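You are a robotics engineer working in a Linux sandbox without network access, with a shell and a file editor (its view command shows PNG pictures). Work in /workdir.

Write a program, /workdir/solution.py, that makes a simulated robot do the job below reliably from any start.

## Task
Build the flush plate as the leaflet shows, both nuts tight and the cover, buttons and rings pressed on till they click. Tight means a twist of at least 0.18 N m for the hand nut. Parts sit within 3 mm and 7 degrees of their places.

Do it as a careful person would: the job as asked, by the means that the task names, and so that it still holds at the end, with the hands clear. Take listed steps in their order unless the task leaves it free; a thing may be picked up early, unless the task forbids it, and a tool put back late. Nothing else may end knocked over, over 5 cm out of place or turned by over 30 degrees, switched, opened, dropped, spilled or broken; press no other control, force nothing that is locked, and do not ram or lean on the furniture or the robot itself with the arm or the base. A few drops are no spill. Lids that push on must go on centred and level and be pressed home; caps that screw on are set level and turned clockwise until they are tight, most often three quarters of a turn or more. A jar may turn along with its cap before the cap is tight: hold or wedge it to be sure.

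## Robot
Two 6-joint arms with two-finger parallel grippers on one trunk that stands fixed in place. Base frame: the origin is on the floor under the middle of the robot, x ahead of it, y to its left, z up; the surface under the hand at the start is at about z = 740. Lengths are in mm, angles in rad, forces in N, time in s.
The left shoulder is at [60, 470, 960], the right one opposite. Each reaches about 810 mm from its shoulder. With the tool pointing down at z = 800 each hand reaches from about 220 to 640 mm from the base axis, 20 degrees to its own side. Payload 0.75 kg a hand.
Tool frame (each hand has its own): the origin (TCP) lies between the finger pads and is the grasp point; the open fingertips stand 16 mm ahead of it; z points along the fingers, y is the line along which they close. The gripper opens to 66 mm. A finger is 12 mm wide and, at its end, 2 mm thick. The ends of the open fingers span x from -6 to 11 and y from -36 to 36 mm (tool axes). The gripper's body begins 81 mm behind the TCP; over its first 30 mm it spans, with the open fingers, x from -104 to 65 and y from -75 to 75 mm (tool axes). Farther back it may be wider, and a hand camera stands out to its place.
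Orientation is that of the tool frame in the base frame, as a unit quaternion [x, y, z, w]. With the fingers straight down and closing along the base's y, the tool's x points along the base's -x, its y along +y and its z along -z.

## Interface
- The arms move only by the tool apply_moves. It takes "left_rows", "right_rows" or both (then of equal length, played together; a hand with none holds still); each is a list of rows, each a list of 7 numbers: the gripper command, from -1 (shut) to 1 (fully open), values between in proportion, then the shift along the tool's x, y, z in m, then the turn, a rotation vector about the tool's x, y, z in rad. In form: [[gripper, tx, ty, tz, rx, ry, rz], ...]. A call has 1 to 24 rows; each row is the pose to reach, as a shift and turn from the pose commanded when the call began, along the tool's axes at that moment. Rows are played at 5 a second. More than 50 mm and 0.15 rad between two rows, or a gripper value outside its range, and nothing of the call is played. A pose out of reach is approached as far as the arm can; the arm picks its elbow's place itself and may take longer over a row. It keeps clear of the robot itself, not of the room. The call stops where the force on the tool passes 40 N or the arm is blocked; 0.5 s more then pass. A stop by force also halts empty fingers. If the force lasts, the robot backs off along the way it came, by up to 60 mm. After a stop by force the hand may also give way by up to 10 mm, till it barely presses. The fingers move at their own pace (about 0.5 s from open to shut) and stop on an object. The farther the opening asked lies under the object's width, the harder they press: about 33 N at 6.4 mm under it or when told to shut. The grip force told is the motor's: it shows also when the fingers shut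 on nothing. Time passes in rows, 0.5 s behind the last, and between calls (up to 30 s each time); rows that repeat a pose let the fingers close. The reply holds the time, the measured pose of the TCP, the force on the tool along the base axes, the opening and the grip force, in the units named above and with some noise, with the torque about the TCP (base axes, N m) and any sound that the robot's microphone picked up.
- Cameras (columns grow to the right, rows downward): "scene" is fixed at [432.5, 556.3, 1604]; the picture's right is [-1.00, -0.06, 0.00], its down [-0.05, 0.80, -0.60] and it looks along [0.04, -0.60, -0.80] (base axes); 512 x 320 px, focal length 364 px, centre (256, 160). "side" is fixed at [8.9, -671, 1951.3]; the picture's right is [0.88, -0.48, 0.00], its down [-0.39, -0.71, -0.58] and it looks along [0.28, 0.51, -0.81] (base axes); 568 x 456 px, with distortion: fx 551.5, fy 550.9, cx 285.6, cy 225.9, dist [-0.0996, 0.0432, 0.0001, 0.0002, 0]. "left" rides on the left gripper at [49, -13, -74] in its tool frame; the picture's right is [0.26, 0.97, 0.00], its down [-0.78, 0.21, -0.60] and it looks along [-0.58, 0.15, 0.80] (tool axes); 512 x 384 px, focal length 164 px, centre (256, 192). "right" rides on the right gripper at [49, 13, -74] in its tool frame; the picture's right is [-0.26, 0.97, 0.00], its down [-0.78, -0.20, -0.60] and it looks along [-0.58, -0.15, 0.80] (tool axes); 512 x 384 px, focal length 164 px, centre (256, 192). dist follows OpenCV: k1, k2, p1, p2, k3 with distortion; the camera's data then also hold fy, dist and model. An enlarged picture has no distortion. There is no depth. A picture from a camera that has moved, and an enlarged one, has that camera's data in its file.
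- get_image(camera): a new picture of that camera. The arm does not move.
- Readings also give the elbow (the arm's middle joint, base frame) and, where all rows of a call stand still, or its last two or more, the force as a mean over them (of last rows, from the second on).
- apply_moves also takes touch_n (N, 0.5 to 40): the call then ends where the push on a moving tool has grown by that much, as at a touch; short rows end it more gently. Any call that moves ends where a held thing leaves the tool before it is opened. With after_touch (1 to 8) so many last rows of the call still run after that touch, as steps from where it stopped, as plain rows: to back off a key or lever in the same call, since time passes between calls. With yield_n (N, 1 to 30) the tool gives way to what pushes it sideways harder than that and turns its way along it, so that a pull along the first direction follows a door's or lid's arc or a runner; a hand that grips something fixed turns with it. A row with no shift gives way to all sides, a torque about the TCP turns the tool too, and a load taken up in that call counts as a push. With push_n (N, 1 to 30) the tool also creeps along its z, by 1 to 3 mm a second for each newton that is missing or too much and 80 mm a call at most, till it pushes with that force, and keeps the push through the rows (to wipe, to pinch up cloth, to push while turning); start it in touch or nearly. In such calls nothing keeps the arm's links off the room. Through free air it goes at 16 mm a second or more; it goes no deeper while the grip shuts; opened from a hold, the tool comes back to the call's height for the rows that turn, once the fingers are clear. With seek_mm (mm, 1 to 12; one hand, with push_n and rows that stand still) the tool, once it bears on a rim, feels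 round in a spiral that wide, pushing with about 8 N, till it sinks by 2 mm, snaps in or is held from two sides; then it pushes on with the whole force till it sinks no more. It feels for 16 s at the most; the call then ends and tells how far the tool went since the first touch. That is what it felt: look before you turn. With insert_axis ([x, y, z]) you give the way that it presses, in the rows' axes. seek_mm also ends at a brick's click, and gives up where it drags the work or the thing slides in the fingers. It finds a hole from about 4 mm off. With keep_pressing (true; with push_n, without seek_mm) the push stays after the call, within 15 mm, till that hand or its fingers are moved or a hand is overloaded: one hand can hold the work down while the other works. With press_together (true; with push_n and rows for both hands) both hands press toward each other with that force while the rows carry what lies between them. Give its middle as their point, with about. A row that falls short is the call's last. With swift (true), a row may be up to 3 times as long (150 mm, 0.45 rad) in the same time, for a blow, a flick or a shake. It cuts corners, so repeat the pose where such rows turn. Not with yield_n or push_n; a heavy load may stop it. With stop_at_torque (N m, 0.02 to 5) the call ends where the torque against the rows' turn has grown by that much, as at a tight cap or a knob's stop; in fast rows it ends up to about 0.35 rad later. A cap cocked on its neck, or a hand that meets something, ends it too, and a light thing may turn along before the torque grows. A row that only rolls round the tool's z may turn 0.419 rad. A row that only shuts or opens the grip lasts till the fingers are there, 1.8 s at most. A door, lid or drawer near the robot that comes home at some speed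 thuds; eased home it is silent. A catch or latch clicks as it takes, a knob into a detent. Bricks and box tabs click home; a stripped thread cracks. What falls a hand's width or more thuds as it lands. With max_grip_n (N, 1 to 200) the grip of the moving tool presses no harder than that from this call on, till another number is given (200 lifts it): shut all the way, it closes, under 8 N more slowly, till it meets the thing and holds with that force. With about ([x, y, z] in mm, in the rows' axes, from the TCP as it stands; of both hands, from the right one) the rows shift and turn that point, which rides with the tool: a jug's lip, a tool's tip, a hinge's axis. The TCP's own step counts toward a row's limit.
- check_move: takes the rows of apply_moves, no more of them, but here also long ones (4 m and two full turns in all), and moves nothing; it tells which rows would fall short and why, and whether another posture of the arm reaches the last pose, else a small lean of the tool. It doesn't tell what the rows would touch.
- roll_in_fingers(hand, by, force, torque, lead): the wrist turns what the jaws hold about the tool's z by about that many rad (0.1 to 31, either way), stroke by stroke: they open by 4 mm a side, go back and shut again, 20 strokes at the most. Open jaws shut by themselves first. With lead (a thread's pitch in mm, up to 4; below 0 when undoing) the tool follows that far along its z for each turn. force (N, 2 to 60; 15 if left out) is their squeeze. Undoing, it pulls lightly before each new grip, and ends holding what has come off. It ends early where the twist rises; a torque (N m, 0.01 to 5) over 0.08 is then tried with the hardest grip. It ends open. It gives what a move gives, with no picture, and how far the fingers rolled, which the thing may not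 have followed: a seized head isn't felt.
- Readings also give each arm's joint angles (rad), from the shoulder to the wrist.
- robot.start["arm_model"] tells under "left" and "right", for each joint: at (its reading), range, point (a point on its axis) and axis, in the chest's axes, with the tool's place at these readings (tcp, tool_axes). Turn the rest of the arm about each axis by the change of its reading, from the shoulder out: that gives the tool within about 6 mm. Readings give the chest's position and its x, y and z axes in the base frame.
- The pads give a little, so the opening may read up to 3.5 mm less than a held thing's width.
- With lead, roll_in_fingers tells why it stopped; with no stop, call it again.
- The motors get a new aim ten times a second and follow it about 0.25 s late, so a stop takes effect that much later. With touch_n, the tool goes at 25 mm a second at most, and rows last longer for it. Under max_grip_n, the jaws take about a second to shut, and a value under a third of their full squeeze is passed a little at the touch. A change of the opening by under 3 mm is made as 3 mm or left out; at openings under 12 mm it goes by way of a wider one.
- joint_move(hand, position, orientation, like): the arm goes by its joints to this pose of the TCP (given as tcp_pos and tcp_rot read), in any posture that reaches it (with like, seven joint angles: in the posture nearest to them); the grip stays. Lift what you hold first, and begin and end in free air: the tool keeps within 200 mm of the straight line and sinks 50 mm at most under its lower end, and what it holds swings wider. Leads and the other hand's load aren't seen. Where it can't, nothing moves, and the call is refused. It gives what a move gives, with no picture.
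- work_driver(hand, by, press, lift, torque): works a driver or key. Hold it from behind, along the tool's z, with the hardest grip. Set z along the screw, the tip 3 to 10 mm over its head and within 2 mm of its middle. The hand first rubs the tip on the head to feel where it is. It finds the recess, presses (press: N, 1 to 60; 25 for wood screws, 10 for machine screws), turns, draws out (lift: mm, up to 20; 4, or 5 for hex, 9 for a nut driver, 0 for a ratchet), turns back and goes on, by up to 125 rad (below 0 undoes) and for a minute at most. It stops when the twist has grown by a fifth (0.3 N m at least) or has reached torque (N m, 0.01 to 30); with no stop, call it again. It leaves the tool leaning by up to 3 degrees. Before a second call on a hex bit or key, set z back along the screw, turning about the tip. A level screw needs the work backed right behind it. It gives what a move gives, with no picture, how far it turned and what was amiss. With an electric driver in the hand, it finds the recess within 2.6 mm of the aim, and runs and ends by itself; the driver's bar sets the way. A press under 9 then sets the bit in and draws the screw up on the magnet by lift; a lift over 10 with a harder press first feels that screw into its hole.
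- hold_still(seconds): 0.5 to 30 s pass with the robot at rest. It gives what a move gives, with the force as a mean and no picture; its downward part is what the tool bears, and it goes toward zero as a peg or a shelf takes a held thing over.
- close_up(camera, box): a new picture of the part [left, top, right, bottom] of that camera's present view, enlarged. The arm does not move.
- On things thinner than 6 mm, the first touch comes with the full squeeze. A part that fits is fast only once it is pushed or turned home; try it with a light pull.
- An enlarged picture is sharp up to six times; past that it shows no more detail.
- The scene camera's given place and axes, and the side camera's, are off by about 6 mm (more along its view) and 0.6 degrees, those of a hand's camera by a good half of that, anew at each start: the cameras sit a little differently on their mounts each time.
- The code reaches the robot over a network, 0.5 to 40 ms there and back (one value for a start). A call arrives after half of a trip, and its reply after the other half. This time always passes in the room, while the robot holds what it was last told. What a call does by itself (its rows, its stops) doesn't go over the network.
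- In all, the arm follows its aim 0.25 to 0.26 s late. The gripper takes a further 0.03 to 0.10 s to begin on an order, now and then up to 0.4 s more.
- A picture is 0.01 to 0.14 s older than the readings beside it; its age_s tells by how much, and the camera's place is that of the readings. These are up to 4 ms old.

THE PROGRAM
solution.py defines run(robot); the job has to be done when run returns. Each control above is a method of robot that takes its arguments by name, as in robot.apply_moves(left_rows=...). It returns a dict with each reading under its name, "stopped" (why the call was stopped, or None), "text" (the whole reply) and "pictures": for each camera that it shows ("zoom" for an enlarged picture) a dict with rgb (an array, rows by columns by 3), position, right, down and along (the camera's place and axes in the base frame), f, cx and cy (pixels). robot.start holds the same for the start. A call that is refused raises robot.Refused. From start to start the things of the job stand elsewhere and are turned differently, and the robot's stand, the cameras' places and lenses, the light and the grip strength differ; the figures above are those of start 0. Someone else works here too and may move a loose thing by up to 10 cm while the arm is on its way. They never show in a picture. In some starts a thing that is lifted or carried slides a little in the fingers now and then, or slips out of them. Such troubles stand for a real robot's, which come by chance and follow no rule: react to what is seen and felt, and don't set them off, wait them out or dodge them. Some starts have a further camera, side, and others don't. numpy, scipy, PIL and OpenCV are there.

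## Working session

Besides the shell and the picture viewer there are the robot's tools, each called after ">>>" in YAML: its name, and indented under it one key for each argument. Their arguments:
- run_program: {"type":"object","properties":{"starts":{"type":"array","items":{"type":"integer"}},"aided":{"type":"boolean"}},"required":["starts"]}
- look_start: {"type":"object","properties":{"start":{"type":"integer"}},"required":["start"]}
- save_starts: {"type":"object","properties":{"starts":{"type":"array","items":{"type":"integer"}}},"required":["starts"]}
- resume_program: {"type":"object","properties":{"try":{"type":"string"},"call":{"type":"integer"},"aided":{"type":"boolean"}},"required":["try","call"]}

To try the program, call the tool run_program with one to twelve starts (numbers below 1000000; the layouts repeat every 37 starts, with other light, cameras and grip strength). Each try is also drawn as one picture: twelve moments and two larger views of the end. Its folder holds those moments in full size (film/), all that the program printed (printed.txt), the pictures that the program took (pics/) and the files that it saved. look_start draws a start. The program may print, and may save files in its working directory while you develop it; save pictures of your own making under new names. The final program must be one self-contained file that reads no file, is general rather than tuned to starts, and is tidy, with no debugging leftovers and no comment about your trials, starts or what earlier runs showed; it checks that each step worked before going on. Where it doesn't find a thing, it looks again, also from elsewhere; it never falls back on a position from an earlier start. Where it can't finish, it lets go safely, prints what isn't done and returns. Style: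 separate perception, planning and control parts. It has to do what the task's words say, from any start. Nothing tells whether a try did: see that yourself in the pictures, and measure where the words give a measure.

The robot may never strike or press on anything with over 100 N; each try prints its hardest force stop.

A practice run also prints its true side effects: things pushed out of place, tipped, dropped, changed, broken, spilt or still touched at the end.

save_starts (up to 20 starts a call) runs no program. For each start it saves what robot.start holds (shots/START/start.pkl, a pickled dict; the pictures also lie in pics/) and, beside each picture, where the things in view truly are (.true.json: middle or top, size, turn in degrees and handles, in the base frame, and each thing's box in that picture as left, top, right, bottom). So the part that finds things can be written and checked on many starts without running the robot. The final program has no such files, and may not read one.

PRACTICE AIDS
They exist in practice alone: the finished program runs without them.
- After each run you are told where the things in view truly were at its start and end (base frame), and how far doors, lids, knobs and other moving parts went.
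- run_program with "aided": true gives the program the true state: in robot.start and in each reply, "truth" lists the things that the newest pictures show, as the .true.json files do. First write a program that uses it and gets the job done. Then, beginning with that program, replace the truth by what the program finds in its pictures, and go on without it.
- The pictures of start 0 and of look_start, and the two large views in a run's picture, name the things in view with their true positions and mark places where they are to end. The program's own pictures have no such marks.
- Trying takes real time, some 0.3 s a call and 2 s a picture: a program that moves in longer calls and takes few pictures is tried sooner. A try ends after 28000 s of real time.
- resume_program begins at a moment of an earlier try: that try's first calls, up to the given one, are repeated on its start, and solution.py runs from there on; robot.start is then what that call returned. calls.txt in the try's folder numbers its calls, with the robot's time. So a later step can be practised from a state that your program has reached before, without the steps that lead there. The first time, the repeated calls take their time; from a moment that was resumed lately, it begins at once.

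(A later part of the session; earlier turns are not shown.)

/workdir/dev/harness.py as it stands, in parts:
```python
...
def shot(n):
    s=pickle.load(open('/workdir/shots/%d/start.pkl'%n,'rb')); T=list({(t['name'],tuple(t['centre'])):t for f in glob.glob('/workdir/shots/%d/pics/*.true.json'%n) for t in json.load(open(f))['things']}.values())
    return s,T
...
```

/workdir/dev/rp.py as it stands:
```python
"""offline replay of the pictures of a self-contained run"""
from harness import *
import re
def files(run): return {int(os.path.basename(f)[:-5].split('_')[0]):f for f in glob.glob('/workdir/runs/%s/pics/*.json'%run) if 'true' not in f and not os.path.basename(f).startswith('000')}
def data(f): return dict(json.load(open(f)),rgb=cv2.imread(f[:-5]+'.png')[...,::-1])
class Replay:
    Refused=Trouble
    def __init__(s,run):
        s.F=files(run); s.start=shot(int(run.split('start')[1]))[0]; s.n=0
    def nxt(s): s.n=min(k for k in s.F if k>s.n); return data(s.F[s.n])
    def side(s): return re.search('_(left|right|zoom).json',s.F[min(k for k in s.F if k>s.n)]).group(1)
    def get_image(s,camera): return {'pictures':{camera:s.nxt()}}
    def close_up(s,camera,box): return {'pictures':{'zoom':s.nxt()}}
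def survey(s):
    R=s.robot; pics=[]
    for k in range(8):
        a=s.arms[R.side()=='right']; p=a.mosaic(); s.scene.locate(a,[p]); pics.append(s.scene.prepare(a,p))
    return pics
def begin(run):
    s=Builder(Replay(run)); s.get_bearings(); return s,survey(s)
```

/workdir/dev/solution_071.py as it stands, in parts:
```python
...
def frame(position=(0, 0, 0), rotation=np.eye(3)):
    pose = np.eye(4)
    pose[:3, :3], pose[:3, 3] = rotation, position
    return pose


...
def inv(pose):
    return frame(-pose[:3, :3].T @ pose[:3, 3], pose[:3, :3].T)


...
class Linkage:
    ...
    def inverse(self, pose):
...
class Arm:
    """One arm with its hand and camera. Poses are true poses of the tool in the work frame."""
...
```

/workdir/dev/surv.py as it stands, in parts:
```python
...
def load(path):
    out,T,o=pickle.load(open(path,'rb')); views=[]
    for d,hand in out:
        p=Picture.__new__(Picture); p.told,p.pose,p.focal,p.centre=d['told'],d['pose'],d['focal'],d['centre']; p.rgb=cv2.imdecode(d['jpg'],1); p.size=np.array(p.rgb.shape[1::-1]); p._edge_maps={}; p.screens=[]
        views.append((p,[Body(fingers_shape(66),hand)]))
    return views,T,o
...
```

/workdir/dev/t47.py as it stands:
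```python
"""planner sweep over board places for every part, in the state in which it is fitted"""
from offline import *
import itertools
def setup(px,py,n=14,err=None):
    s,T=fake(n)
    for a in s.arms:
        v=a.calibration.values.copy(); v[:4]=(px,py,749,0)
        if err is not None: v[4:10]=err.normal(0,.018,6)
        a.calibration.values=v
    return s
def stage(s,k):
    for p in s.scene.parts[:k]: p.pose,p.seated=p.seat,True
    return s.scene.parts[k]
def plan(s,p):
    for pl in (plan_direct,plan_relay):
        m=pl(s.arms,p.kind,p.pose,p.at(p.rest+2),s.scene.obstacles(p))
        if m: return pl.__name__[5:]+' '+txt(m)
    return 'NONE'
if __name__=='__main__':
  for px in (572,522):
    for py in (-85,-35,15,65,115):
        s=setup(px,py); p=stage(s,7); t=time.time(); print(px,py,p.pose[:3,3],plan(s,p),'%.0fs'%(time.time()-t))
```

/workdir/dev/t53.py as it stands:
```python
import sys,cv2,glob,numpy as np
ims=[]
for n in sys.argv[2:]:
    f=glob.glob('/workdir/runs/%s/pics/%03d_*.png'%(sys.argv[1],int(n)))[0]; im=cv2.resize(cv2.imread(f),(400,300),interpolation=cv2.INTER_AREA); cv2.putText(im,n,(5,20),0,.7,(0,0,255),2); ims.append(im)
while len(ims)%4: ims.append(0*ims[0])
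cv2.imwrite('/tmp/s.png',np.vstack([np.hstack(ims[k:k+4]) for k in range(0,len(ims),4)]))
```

View /tmp/s.png

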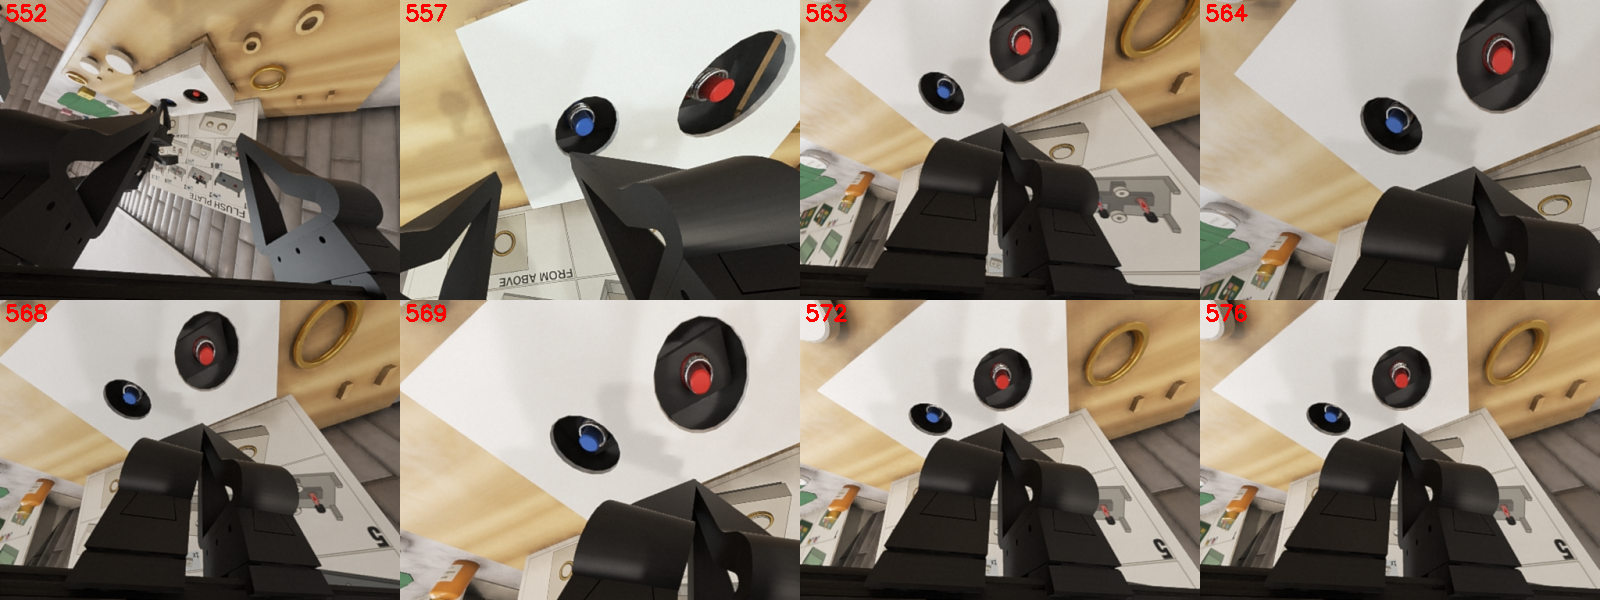

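>>> save_starts:
  starts: [444011,287756]

```text
shots/444011: start.pkl, pics/000_scene.true.json, pics/000_right.true.json, pics/000_left.true.json, pics/000_side.true.json
shots/287756: start.pkl, pics/000_scene.true.json, pics/000_right.true.json, pics/000_left.true.json, pics/000_side.true.json
```

```bash
cd /workdir && cat > solution.py <<'E'
def run(robot):
    print(robot.start['text'])
    print(list(robot.start))
    r=robot.apply_moves(left_rows=[[-1,0,0,0,0,0,0]]*3)
    print(r['text'])
E
```

```text
(no output)
```

>>> resume_program:
  try: "071_start444011"
  call: 516

```text
start 444011: the program ran to its end; ended at 747 s after 1 calls; force stops 0; side effects: none; picture: runs/073_start444011/film.png
truly, at the start (base frame, mm): cross brace middle [557.0, 305.0, 764.0], turned -90.0 degrees; red push rod middle [465.0, 279.0, 766.0], turned 2.0 degrees; return spring middle [480.0, 377.0, 756.0], turned -104.0 degrees; blue push rod middle [407.0, 316.0, 766.0], turned -49.0 degrees; return spring middle [330.0, 90.0, 756.0], turned -14.0 degrees; hand nut middle [440.0, 359.0, 757.0], turned 14.0 degrees; large flush button middle [315.0, -7.0, 761.0], turned 167.0 degrees; hand nut middle [343.0, 358.0, 757.0], turned -45.0 degrees; small flush button middle [289.0, -90.0, 761.0], turned -101.0 degrees; cover plate middle [446.0, -169.0, 767.0], turned -90.0 degrees; large trim ring middle [467.0, 230.0, 754.0], turned -90.0 degrees; small trim ring middle [291.0, -226.0, 754.0], turned 83.0 degrees; back plate middle [422.0, 65.0, 769.0], turned -90.0 degrees; flush plate leaflet middle [584.0, -5.0, 897.0], turned -90.0 degrees; flush plate board middle [452.0, 55.0, 749.0], turned -90.0 degrees; guest soap middle [335.0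, -330.0, 751.0], turned -90.0 degrees
truly, at the end (base frame, mm): cross brace middle [421.0, 66.0, 762.0], turned -90.0 degrees; red push rod middle [421.0, 108.0, 774.0], turned -29.0 degrees; return spring middle [420.0, 25.0, 774.0], turned -149.0 degrees; blue push rod middle [421.0, 25.0, 774.0], turned -78.0 degrees; return spring middle [420.0, 109.0, 774.0], turned -1.0 degrees; hand nut middle [463.0, 66.0, 775.0], turned -65.0 degrees; large flush button middle [314.0, -6.0, 761.0], turned 167.0 degrees; hand nut middle [379.0, 66.0, 775.0], turned -143.0 degrees; small flush button middle [288.0, -89.0, 761.0], turned -101.0 degrees; cover plate middle [421.0, 66.0, 778.0], turned -90.0 degrees; large trim ring middle [466.0, 231.0, 754.0], turned -90.0 degrees; small trim ring middle [291.0, -225.0, 754.0], turned 83.0 degrees; back plate middle [421.0, 66.0, 769.0], turned -90.0 degrees; flush plate board middle [451.0, 56.0, 749.0], turned -90.0 degrees; flush plate leaflet middle [583.0, -4.0, 897.0], turned -90.0 degrees; guest soap middle [335.0, -330.0, 751.0], turned -90.0 degrees
truly, parts that move: green guest tray left inner wall turns from 90 (shut) to 0 (open) degrees: -0 at the start, -0 to -0 on the way, -0 at the end; green guest tray left front ear turns from 90 (shut) to 0 (open) degrees: -0 at the start, -0 to -0 on the way, -0 at the end
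clock: 745.9
left_tcp_pos: [440.3, 80.8, 854.1]
left_tcp_rot: [0.305, 0.949, 0.0, 0.077]
left_force: [-7.6, 9.3, -0.2]
left_ft_torque: [-0.1, -0.2, -0.04]
left_finger_gap: 0.0
left_grip_force: 23.2
left_joint angles: [0.824, 0.684, 0.0, 1.239, 3.058, -1.086, -2.906]
left_elbow: [220.0, 297.0, 1155.0]
left hand out of reach, approached as far as the arm can: row 24 (row 24: joint 4 at its end (1 is at the shoulder); short by 23.0 mm and 0.14 rad)
right_tcp_pos: [278.9, -371.3, 1002.0]
right_tcp_rot: [-0.2, 0.977, 0.043, 0.057]
right_force: [5.0, 0.9, 0.5]
right_ft_torque: [0.01, 0.17, 0.0]
right_finger_gap: 44.4
right_grip_force: 0.1
right_joint angles: [0.37, -0.461, 0.0, 2.218, 0.068, 1.26, -0.052]
right_elbow: [-15.1, -498.9, 1254.8]
left joints allow a turn about the tool's z of: [0.0, -5.934]
chest position: [0.0, -0.1, 960.1]
chest axes: [[1.0, 0.0, 0.0], [0.0, 1.0, 0.0], [0.0, 0.0, 1.0]]
['stopped', 'text', 'clock', 'left_tcp_pos', 'left_tcp_rot', 'left_force', 'left_ft_torque', 'left_finger_gap', 'left_grip_force', 'left_joint angles', 'left_elbow', 'left hand out of reach, approached as far as the arm can', 'right_tcp_pos', 'right_tcp_rot', 'right_force', 'right_ft_torque', 'right_finger_gap', 'right_grip_force', 'right_joint angles', 'right_elbow', "left joints allow a turn about the tool's z of", 'chest position', 'chest axes', 'pictures', 'arm_model']
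clock: 747.0
left_tcp_pos: [440.4, 80.7, 854.2]
left_tcp_rot: [0.305, 0.949, -0.001, 0.077]
left_force: [-8.4, 8.5, 0.8]
left_mean force: [-7.92, 9.08, 0.11]
left_ft_torque: [-0.12, -0.18, -0.01]
left_finger_gap: 0.0
left_grip_force: 22.5
left_joint angles: [0.824, 0.684, 0.0, 1.237, 3.058, -1.087, -2.906]
left_elbow: [220.0, 297.0, 1155.0]
right_tcp_pos: [278.9, -371.4, 1001.9]
right_tcp_rot: [-0.2, 0.977, 0.043, 0.057]
right_force: [4.8, 1.6, 1.9]
right_mean force: [4.77, 1.56, 1.37]
right_ft_torque: [-0.01, 0.15, -0.01]
right_finger_gap: 44.4
right_grip_force: 0.1
right_joint angles: [0.37, -0.463, 0.0, 2.218, 0.068, 1.26, -0.052]
right_elbow: [-15.1, -498.9, 1254.8]
left joints allow a turn about the tool's z of: [0.0, -5.934]
chest position: [0.0, -0.1, 960.1]
chest axes: [[1.0, 0.0, 0.0], [0.0, 1.0, 0.0], [0.0, 0.0, 1.0]]
```

>>> resume_program:
  try: "071_start444011"
  call: 484

```text
start 444011: the program ran to its end; ended at 710 s after 1 calls; force stops 0; side effects: flush cover is still touched; picture: runs/074_start444011/film.png
truly, at the start (base frame, mm): cross brace middle [557.0, 305.0, 764.0], turned -90.0 degrees; red push rod middle [465.0, 279.0, 766.0], turned 2.0 degrees; return spring middle [480.0, 377.0, 756.0], turned -104.0 degrees; blue push rod middle [407.0, 316.0, 766.0], turned -49.0 degrees; return spring middle [330.0, 90.0, 756.0], turned -14.0 degrees; hand nut middle [440.0, 359.0, 757.0], turned 14.0 degrees; large flush button middle [315.0, -7.0, 761.0], turned 167.0 degrees; hand nut middle [343.0, 358.0, 757.0], turned -45.0 degrees; small flush button middle [289.0, -90.0, 761.0], turned -101.0 degrees; cover plate middle [446.0, -169.0, 767.0], turned -90.0 degrees; large trim ring middle [467.0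, 230.0, 754.0], turned -90.0 degrees; small trim ring middle [291.0, -226.0, 754.0], turned 83.0 degrees; back plate middle [422.0, 65.0, 769.0], turned -90.0 degrees; flush plate leaflet middle [584.0, -5.0, 897.0], turned -90.0 degrees; flush plate board middle [452.0, 55.0, 749.0], turned -90.0 degrees; guest soap middle [335.0, -330.0, 751.0], turned -90.0 degrees
truly, at the end (base frame, mm): cross brace middle [422.0, 67.0, 762.0], turned -90.0 degrees; red push rod middle [421.0, 109.0, 774.0], turned -29.0 degrees; return spring middle [420.0, 26.0, 774.0], turned -149.0 degrees; blue push rod middle [421.0, 25.0, 774.0], turned -78.0 degrees; return spring middle [420.0, 110.0, 774.0], turned -1.0 degrees; hand nut middle [463.0, 67.0, 775.0], turned -65.0 degrees; large flush button middle [314.0, -6.0, 761.0], turned 167.0 degrees; hand nut middle [379.0, 67.0, 775.0], turned -143.0 degrees; small flush button middle [288.0, -89.0, 761.0], turned -101.0 degrees; cover plate middle [423.0, 66.0, 834.0], turned -90.0 degrees; large trim ring middle [466.0, 231.0, 754.0], turned -90.0 degrees; small trim ring middle [291.0, -225.0, 754.0], turned 83.0 degrees; back plate middle [421.0, 67.0, 769.0], turned -90.0 degrees; flush plate board middle [451.0, 56.0, 749.0], turned -90.0 degrees; flush plate leaflet middle [583.0, -4.0, 897.0], turned -90.0 degrees; lip balm tin middle [418.0, -330.0, 750.0], turned -90.0 degrees
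truly, parts that move: green guest tray left inner wall turns from 90 (shut) to 0 (open) degrees: -0 at the start, -0 to -0 on the way, -0 at the end; green guest tray left front ear turns from 90 (shut) to 0 (open) degrees: -0 at the start, -0 to -0 on the way, -0 at the end
clock: 708.6
left_tcp_pos: [316.3, 227.1, 926.2]
left_tcp_rot: [0.296, 0.865, -0.168, 0.369]
left_force: [1.2, 0.8, 3.3]
left_mean force: [0.97, 0.39, 3.77]
left_ft_torque: [0.07, 0.15, 0.02]
left_finger_gap: 66.0
left_grip_force: 0.0
left_joint angles: [0.761, -0.239, 0.0, 2.566, 0.208, -0.019, -0.106]
left_elbow: [50.1, 478.8, 1265.9]
right_tcp_pos: [422.1, -14.3, 859.6]
right_tcp_rot: [-0.001, 0.998, 0.022, 0.066]
right_force: [-4.4, -6.0, -0.8]
right_mean force: [-4.42, -6.49, -0.3]
right_ft_torque: [-0.13, -0.14, 0.0]
right_finger_gap: 34.4
right_grip_force: 32.6
right_joint angles: [0.927, 0.85, 0.0, 0.909, -0.082, 1.271, 0.942]
right_elbow: [218.9, -259.0, 1113.1]
left joints allow a turn about the tool's z of: [3.665, -4.014]
chest position: [0.0, -0.1, 960.1]
chest axes: [[1.0, 0.0, 0.0], [0.0, 1.0, 0.0], [0.0, 0.0, 1.0]]
['stopped', 'text', 'clock', 'left_tcp_pos', 'left_tcp_rot', 'left_force', 'left_mean force', 'left_ft_torque', 'left_finger_gap', 'left_grip_force', 'left_joint angles', 'left_elbow', 'right_tcp_pos', 'right_tcp_rot', 'right_force', 'right_mean force', 'right_ft_torque', 'right_finger_gap', 'right_grip_force', 'right_joint angles', 'right_elbow', "left joints allow a turn about the tool's z of", 'chest position', 'chest axes', 'pictures', 'arm_model']
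clock: 710.1
left_tcp_pos: [316.2, 227.3, 925.7]
left_tcp_rot: [0.297, 0.865, -0.166, 0.369]
left_force: [0.2, 1.0, 4.0]
left_mean force: [0.04, 0.73, 3.39]
left_ft_torque: [0.03, 0.07, 0.06]
left_finger_gap: 0.0
left_grip_force: 22.9
left_joint angles: [0.761, -0.239, 0.0, 2.566, 0.218, -0.019, -0.122]
left_elbow: [50.1, 478.8, 1265.9]
right_tcp_pos: [422.1, -14.3, 859.3]
right_tcp_rot: [-0.001, 0.998, 0.022, 0.065]
right_force: [-4.7, -5.9, -0.9]
right_mean force: [-4.21, -6.15, -0.46]
right_ft_torque: [-0.08, -0.08, 0.05]
right_finger_gap: 34.4
right_grip_force: 32.7
right_joint angles: [0.927, 0.85, 0.0, 0.909, -0.082, 1.271, 0.942]
right_elbow: [219.0, -257.9, 1113.0]
left joints allow a turn about the tool's z of: [3.665, -4.014]
chest position: [0.0, -0.1, 960.1]
chest axes: [[1.0, 0.0, 0.0], [0.0, 1.0, 0.0], [0.0, 0.0, 1.0]]
```

```bash
cd /workdir && cp dev/solution_071.py solution.py
cat dev/t49.py; cat > dev/t62.py <<'E'
"""wrist pitch at every picture of the self-contained runs"""
from rp import *
link={}
for side in ('left','right'):
    a=Arm(type('R',(),{'start':shot(444011)[0]}),side); link[side]=a
rows=[]
for d in sorted(glob.glob('/workdir/runs/0[5-7]*_start*')):
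    if not os.path.exists(d+'/pics'): continue
    best=(9,)
    for f in glob.glob(d+'/pics/*t.json'):
        side=f.split('_')[-1][:-5]
        if side not in link: continue
        j=json.load(open(f)); a=link[side]; R=np.array([j['right'],j['down'],j['along']]).T
        q=a.link.inverse(frame(j['position'],R)@inv(a.told_mount))
        best=min(best,(round(q[4],2),round(q[3],2),os.path.basename(f)))
    if best[0]<.4: print(os.path.basename(d),best)
E
cd dev && python t62.py; awk '{printf "%s:%s:%s ",$1,$2,substr($4,1,5)}' ../runs/071_start287756/calls.txt | tr ' ' '\n' | tail -200 | tr '\n' ' '; ls ../runs/071_start287756/pics | grep png | sort -n | tail -62 | tr '\n' ' '
```

```text
"""planner sweep: all parts, random arrangement and joint offsets, over the board places"""
from t47 import *
seed=int(sys.argv[1]); rng=np.random.default_rng(seed); only=[int(k) for k in sys.argv[4].split(',')] if len(sys.argv)>4 else range(12)
for px in eval(sys.argv[2]):
  for py in eval(sys.argv[3]):
    n=int(rng.integers(24)); s=setup(px,py,n,rng); out=[]; t=time.time()
    for k,p in enumerate(s.scene.parts):
        if p.pose is None or k not in only: out.append('?'*(p.pose is None))
        else:
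            r=plan(s,p); out.append(r.replace('direct ','').replace('relay ','*'))
            if p.kind is NUT:
                c=[plan_strokes(a,p.seat,s.scene.obstacles(p)) for a in s.arms]; j=int(c[1][0]<c[0][0]); tools=c[j][1]
                out.append('[%s %s]'%('lr'[j],'NONE' if tools is None else '%d %d'%(round(np.degrees(np.arccos(-tools[0][2,2]))),np.degrees(STROKE_STEP*(len(tools)-1)))))
            elif p.rest>p.seat[2,3]:
                p.pose=p.at(p.rest); a,tool=plan_press(s.arms,p.pose[:3,3]+Z*p.kind.height,2*p.kind.radius-8 if p.kind in RINGS else 0,s.scene.obstacles())
                out.append('(%s)'%('NONE' if a is None else a.side[0]+str(round(np.degrees(np.arccos(-tool[2,2]))))))
        p.pose,p.seated=p.seat,True
    print(px,py,'n%d'%n,' '.join(o for o in out if o),'%.0fs'%(time.time()-t),flush=True)
051_start48 (np.float64(0.39), np.float64(-0.34), '980_right.json')
052_start48 (np.float64(0.37), np.float64(-0.37), '818_right.json')
053_start56 (np.float64(0.11), np.float64(-0.4), '535_left.json')
053_start57 (np.float64(0.14), np.float64(0.08), '689_left.json')
053_start59 (np.float64(0.1), np.float64(-0.01), '549_left.json')
053_start79 (np.float64(0.0), np.float64(0.22), '863_left.json')
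053_start81 (np.float64(0.16), np.float64(0.0), '709_left.json')
053_start82 (np.float64(0.04), np.float64(-0.18), '619_left.json')
053_start85 (np.float64(0.01), np.float64(0.42), '530_left.json')
053_start86 (np.float64(0.22), np.float64(0.06), '651_right.json')
054_start24 (np.float64(0.15), np.float64(-0.04), '525_left.json')
054_start25 (np.float64(0.03), np.float64(0.33), '584_left.json')
054_start26 (np.float64(0.34), np.float64(-0.8), '110_left.json')
054_start27 (np.float64(0.03), np.float64(0.44), '596_left.json')
054_start28 (np.float64(0.1), np.float64(0.08), '696_left.json')
054_start29 (np.float64(0.03), np.float64(0.03), '539_left.json')
054_start30 (np.float64(0.04), np.float64(-0.34), '533_left.json')
054_start31 (np.float64(0.07), np.float64(0.12), '626_left.json')
055_start100 (np.float64(0.11), np.float64(0.05), '075_left.json')
055_start137 (np.float64(0.1), np.float64(0.07), '079_left.json')
055_start174 (np.float64(0.1), np.float64(0.12), '136_left.json')
055_start211 (np.float64(0.08), np.float64(0.04), '101_left.json')
055_start26 (np.float64(0.1), np.float64(0.05), '074_left.json')
055_start63 (np.float64(0.11), np.float64(-0.0), '076_left.json')
056_start118 (np.float64(0.16), np.float64(0.05), '786_left.json')
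056_start197 (np.float64(0.21), np.float64(0.04), '570_right.json')
056_start32 (np.float64(0.04), np.float64(0.11), '634_left.json')
056_start322 (np.float64(0.12), np.float64(0.01), '577_left.json')
056_start33 (np.float64(0.09), np.float64(-0.07), '636_left.json')
056_start34 (np.float64(0.05), np.float64(0.09), '570_left.json')
056_start35 (np.float64(0.15), np.float64(0.02), '791_left.json')
056_start36 (np.float64(0.08), np.float64(-0.19), '520_left.json')
058_start1001 (np.float64(0.0), np.float64(0.87), '567_left.json')
058_start2003 (np.float64(0.0), np.float64(0.28), '706_left.json')
058_start3005 (np.float64(0.06), np.float64(0.4), '568_left.json')
058_start359 (np.float64(0.1), np.float64(0.14), '556_left.json')
058_start4007 (np.float64(0.01), np.float64(-0.38), '541_left.json')
058_start5009 (np.float64(0.11), np.float64(0.11), '614_left.json')
058_start6011 (np.float64(0.0), np.float64(0.96), '616_left.json')
058_start72 (np.float64(0.16), np.float64(0.06), '780_left.json')
059_start10019 (np.float64(0.02), np.float64(-0.18), '545_left.json')
059_start11022 (np.float64(0.1), np.float64(-0.17), '670_left.json')
059_start12028 (np.float64(0.14), np.float64(0.0), '607_left.json')
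059_start13031 (np.float64(0.16), np.float64(0.0), '700_left.json')
059_start14025 (np.float64(0.02), np.float64(0.19), '567_left.json')
059_start7013 (np.float64(0.14), np.float64(0.06), '741_left.json')
059_start8015 (np.float64(0.04), np.float64(0.49), '600_left.json')
059_start9017 (np.float64(0.1), np.float64(0.12), '551_left.json')
060_start185000 (np.float64(0.05), np.float64(0.01), '596_left.json')
060_start185001 (np.float64(0.01), np.float64(0.11), '639_left.json')
060_start185004 (np.float64(0.03), np.float64(0.11), '767_left.json')
060_start185006 (np.float64(0.06), np.float64(-0.05), '598_left.json')
060_start185009 (np.float64(0.1), np.float64(0.04), '556_left.json')
060_start185010 (np.float64(0.05), np.float64(-0.1), '550_left.json')
060_start185012 (np.float64(0.18), np.float64(0.07), '565_right.json')
060_start185013 (np.float64(0.09), np.float64(-0.11), '578_left.json')
061_start333015 (np.float64(0.08), np.float64(0.0), '603_left.json')
061_start333016 (np.float64(0.19), np.float64(0.03), '630_left.json')
061_start333018 (np.float64(0.1), np.float64(-0.15), '582_left.json')
061_start333019 (np.float64(0.13), np.float64(0.04), '595_left.json')
061_start333021 (np.float64(0.04), np.float64(0.26), '732_left.json')
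061_start333022 (np.float64(0.09), np.float64(0.02), '1154_left.json')
061_start333024 (np.float64(0.14), np.float64(0.0), '660_left.json')
061_start333025 (np.float64(0.03), np.float64(0.09), '579_left.json')
063_start740022 (np.float64(0.09), np.float64(0.03), '625_left.json')
063_start740027 (np.float64(0.04), np.float64(0.29), '585_left.json')
063_start740028 (np.float64(0.09), np.float64(-0.13), '577_left.json')
063_start740030 (np.float64(0.07), np.float64(-0.11), '721_left.json')
063_start740031 (np.float64(0.09), np.float64(0.07), '588_left.json')
063_start740032 (np.float64(0.05), np.float64(0.07), '750_left.json')
063_start740034 (np.float64(0.04), np.float64(-0.13), '576_left.json')
063_start740036 (np.float64(0.07), np.float64(0.27), '512_left.json')
064_start555004 (np.float64(0.05), np.float64(0.0), '551_left.json')
064_start555005 (np.float64(0.0), np.float64(0.84), '538_left.json')
064_start555016 (np.float64(0.2), np.float64(0.03), '750_left.json')
064_start555020 (np.float64(0.15), np.float64(0.03), '649_left.json')
064_start555021 (np.float64(0.05), np.float64(-0.01), '763_left.json')
064_start555024 (np.float64(0.12), np.float64(0.11), '639_left.json')
064_start555026 (np.float64(0.11), np.float64(0.09), '556_left.json')
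064_start555035 (np.float64(0.14), np.float64(-0.01), '721_left.json')
071_start205561 (np.float64(0.09), np.float64(1.06), '1042_right.json')
071_start287756 (np.float64(0.16), np.float64(0.08), '668_left.json')
071_start36989 (np.float64(0.11), np.float64(0.03), '558_left.json')
071_start444008 (np.float64(0.06), np.float64(0.05), '683_left.json')
071_start444011 (np.float64(0.02), np.float64(2.98), '529_left.json')
071_start444014 (np.float64(0.12), np.float64(-0.01), '799_left.json')
071_start444017 (np.float64(0.04), np.float64(0.2), '560_left.json')
071_start444029 (np.float64(0.04), np.float64(0.08), '664_left.json')
731:1009.3:apply 732:1010.2:apply 733:1011.2:apply 734:1012.1:apply 735:1013.0:apply 736:1017.7:apply 737:1018.6:apply 738:1018.6:get_i 739:1018.7:close 740:1020.4:apply 741:1022.1:apply 742:1022.1:get_i 743:1022.2:close 744:1024.1:apply 745:1024.1:get_i 746:1024.1:close 747:1025.9:apply 748:1026.8:apply 749:1027.7:apply 750:1028.7:apply 751:1029.8:apply 752:1030.9:apply 753:1032.0:apply 754:1034.0:apply 755:1035.5:apply 756:1035.5:get_i 757:1035.5:close 758:1041.6:apply 759:1042.3:apply 760:1047.6:apply 761:1048.4:apply 762:1048.4:get_i 763:1048.4:close 764:1050.0:apply 765:1051.0:apply 766:1051.9:apply 767:1052.8:apply 768:1053.7:apply 769:1055.4:apply 770:1056.8:apply 771:1056.8:get_i 772:1056.9:close 773:1059.7:apply 774:1059.7:get_i 775:1059.7:close 776:1061.4:apply 777:1062.3:apply 778:1062.3:get_i 779:1062.4:close 780:1062.4:close 781:1064.1:apply 782:1065.0:apply 783:1065.9:apply 784:1066.9:apply 785:1067.8:apply 786:1068.7:apply 787:1069.6:apply 788:1070.5:apply 789:1075.3:apply 790:1076.2:apply 791:1076.2:get_i 792:1076.2:close 793:1078.1:apply 794:1079.8:apply 795:1079.8:get_i 796:1079.8:close 797:1082.1:apply 798:1082.1:get_i 799:1082.1:close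 800:1083.6:apply 801:1084.5:apply 802:1085.5:apply 803:1086.4:apply 804:1087.5:apply 805:1088.6:apply 806:1089.8:apply 807:1091.0:apply 808:1092.1:apply 809:1093.2:apply 810:1094.3:apply 811:1095.4:apply 812:1096.9:apply 813:1098.9:apply 814:1100.0:apply 815:1100.0:get_i 816:1100.0:close 817:1101.9:apply 818:1101.9:get_i 819:1101.9:close 820:1103.4:apply 821:1104.3:apply 822:1105.3:apply 823:1106.4:apply 824:1107.5:apply 825:1108.6:apply 826:1109.7:apply 827:1110.9:apply 828:1112.0:apply 829:1113.1:apply 830:1114.3:apply 831:1115.9:apply 832:1117.8:apply 833:1118.9:apply 834:1118.9:get_i 835:1118.9:close 836:1120.3:joint 837:1121.7:apply 838:1121.7:get_i 839:1121.7:close 840:1123.2:apply 841:1124.2:apply 842:1125.3:apply 843:1126.4:apply 844:1127.5:apply 845:1128.6:apply 846:1129.7:apply 847:1130.9:apply 848:1132.0:apply 849:1133.1:apply 850:1134.7:apply 851:1136.6:apply 852:1137.7:apply 853:1137.7:get_i 854:1137.7:close 855:1139.1:joint 856:1140.4:apply 857:1140.4:get_i 858:1140.5:close 859:1142.2:apply 860:1143.1:apply 861:1144.2:apply 862:1145.3:apply 863:1146.5:apply 864:1147.6:apply 865:1148.7:apply 866:1150.6:apply 867:1151.7:apply 868:1151.7:get_i 869:1151.8:close 870:1157.9:apply 871:1158.8:apply 872:1162.7:apply 873:1162.8:get_i 874:1162.8:close 875:1164.4:apply 876:1165.3:apply 877:1166.2:apply 878:1167.2:apply 879:1168.1:apply 880:1169.0:apply 881:1169.9:apply 882:1171.2:apply 883:1172.6:apply 884:1172.6:get_i 885:1172.6:close 886:1177.0:apply 887:1177.1:get_i 888:1177.1:close 889:1178.8:apply 890:1179.8:apply 891:1179.8:get_i 892:1179.8:close 893:1179.8:close 894:1181.5:apply 895:1182.4:apply 896:1183.3:apply 897:1184.2:apply 898:1189.0:apply 899:1189.9:apply 900:1189.9:get_i 901:1189.9:close 902:1191.8:apply 903:1193.6:apply 904:1193.6:get_i 905:1193.6:close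 906:1195.8:apply 907:1195.8:get_i 908:1195.8:close 909:1197.4:apply 910:1198.3:apply 911:1199.4:apply 912:1200.5:apply 913:1201.7:apply 914:1202.8:apply 915:1203.9:apply 916:1205.8:apply 917:1206.9:apply 918:1207.0:get_i 919:1207.0:close 920:1209.7:apply 921:1209.7:get_i 922:1209.7:close 923:1212.8:apply 924:1212.8:get_i 925:1212.9:close 926:1216.0:apply 927:1216.0:get_i 928:1216.0:close 929:1222.8:apply 930:1223.7:apply 779_zoom.png 780_zoom.png 790_right.png 791_zoom.png 794_right.png 795_zoom.png 797_right.png 798_zoom.png 809_right.png 810_zoom.png 815_left.png 816_zoom.png 824_left.png 825_zoom.png 827_left.png 828_zoom.png 831_left.png 832_zoom.png 833_zoom.png 844_left.png 845_zoom.png 848_left.png 849_zoom.png 852_left.png 853_zoom.png 869_left.png 870_zoom.png 872_left.png 873_zoom.png 888_left.png 889_zoom.png 892_left.png 893_zoom.png 907_left.png 908_zoom.png 912_left.png 913_zoom.png 923_left.png 924_zoom.png 928_right.png 929_zoom.png 939_right.png 940_zoom.png 942_right.png 943_zoom.png 946_right.png 947_zoom.png 948_zoom.png 955_right.png 956_zoom.png 959_right.png 960_zoom.png 962_right.png 963_zoom.png 974_right.png 975_zoom.png 977_right.png 978_zoom.png 980_right.png 981_zoom.png 983_right.png 984_zoom.png 
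```

```bash
cd /workdir/dev && python t53.py 071_start287756 832 845 849 853 870 873 889 893 908 913 924 852
```

```text
(no output)
```

View /tmp/s.png

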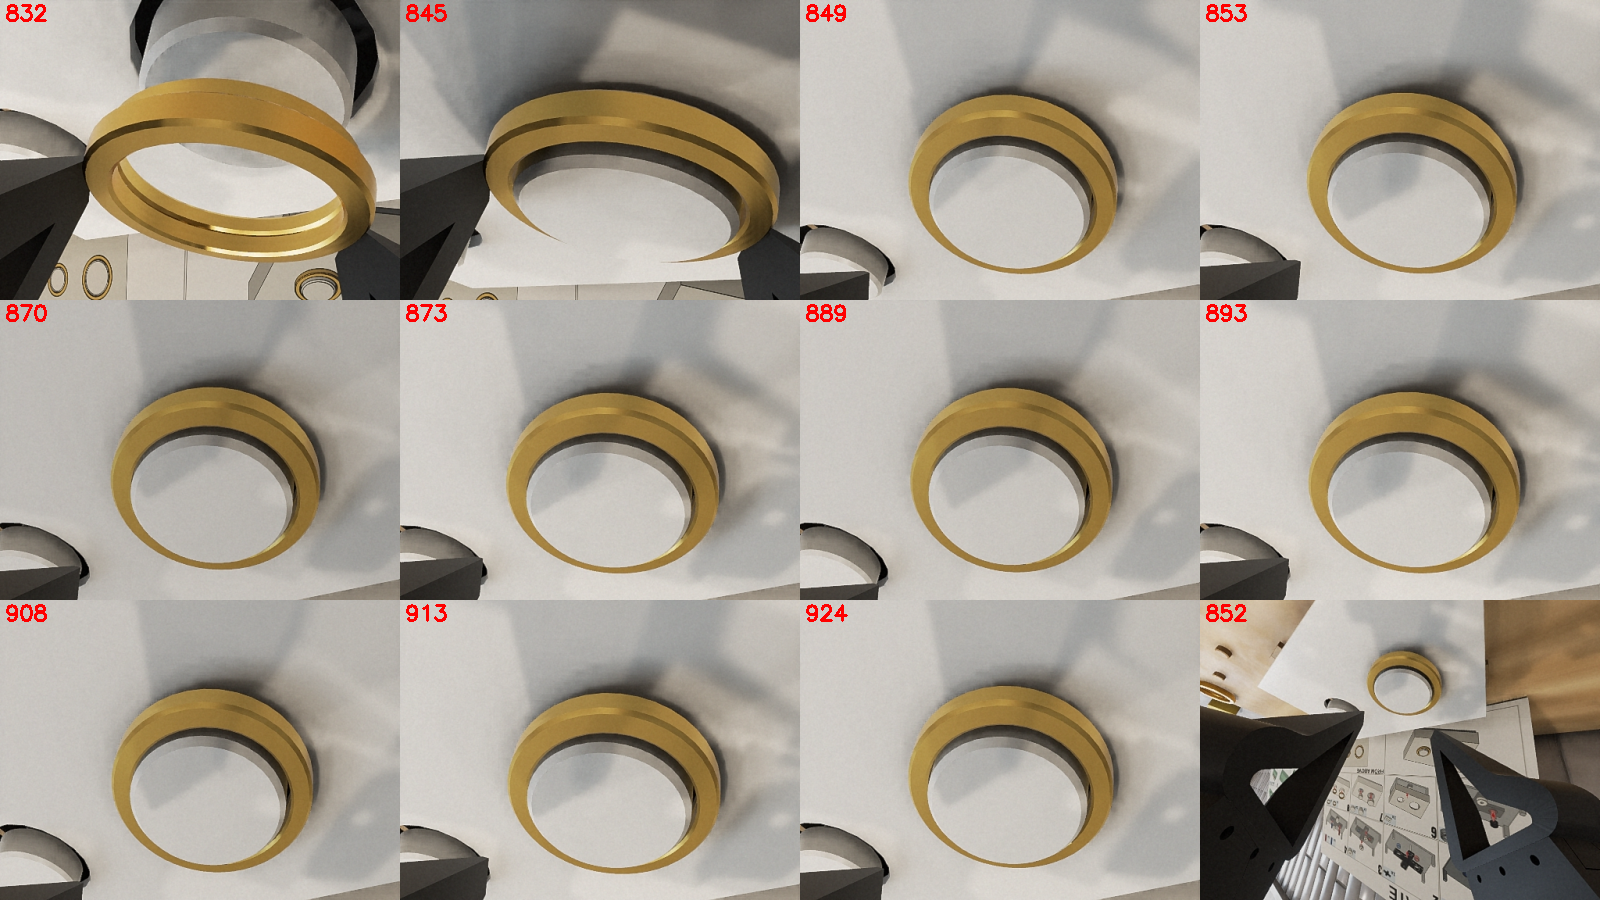

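```bash
cd /workdir; ls; ls dev | head -200; wc -l src/*.py; cmp solution.py dev/solution_071.py
```

```text
dev
pics
runs
shots
solution.py
src
start0
__pycache__
build.py
built.py
coil.py
devlib.py
ed.py
exp.py
exp1.py
exp2.py
fing.py
fitb.py
fitp.py
geo.py
harness.py
job.py
load.py
offline.py
replay.py
rp.py
servo0.py
shares.py
sheet.py
solution_063.py
solution_071.py
stub.py
summ.py
surv.py
t1.py
t10.py
t11.py
t12.py
t13.py
t14.py
t15.py
t16.py
t17.py
t18.py
t19.py
t2.py
t20.py
t21.py
t22.py
t23.py
t24.py
t25.py
t26.py
t27.py
t28.py
t29.py
t3.py
t30.py
t31.py
t32.py
t33.py
t34.py
t35.py
t36.py
t37.py
t38.py
t39.py
t4.py
t40.py
t41.py
t42.py
t43.py
t44.py
t45.py
t46.py
t47.py
t48.py
t49.py
t5.py
t50.py
t51.py
t52.py
t53.py
t54.py
t55.py
t56.py
t57.py
t58.py
t59.py
t6.py
t60.py
t61.py
t62.py
t7.py
t8.py
t9.py
tr.py
vis.py
   104 src/a_math.py
   435 src/b_model.py
    72 src/c_kin.py
   321 src/d_see.py
   200 src/d_tell.py
   282 src/e_plan.py
   215 src/f_arm.py
   526 src/h_job.py
  2155 total
```

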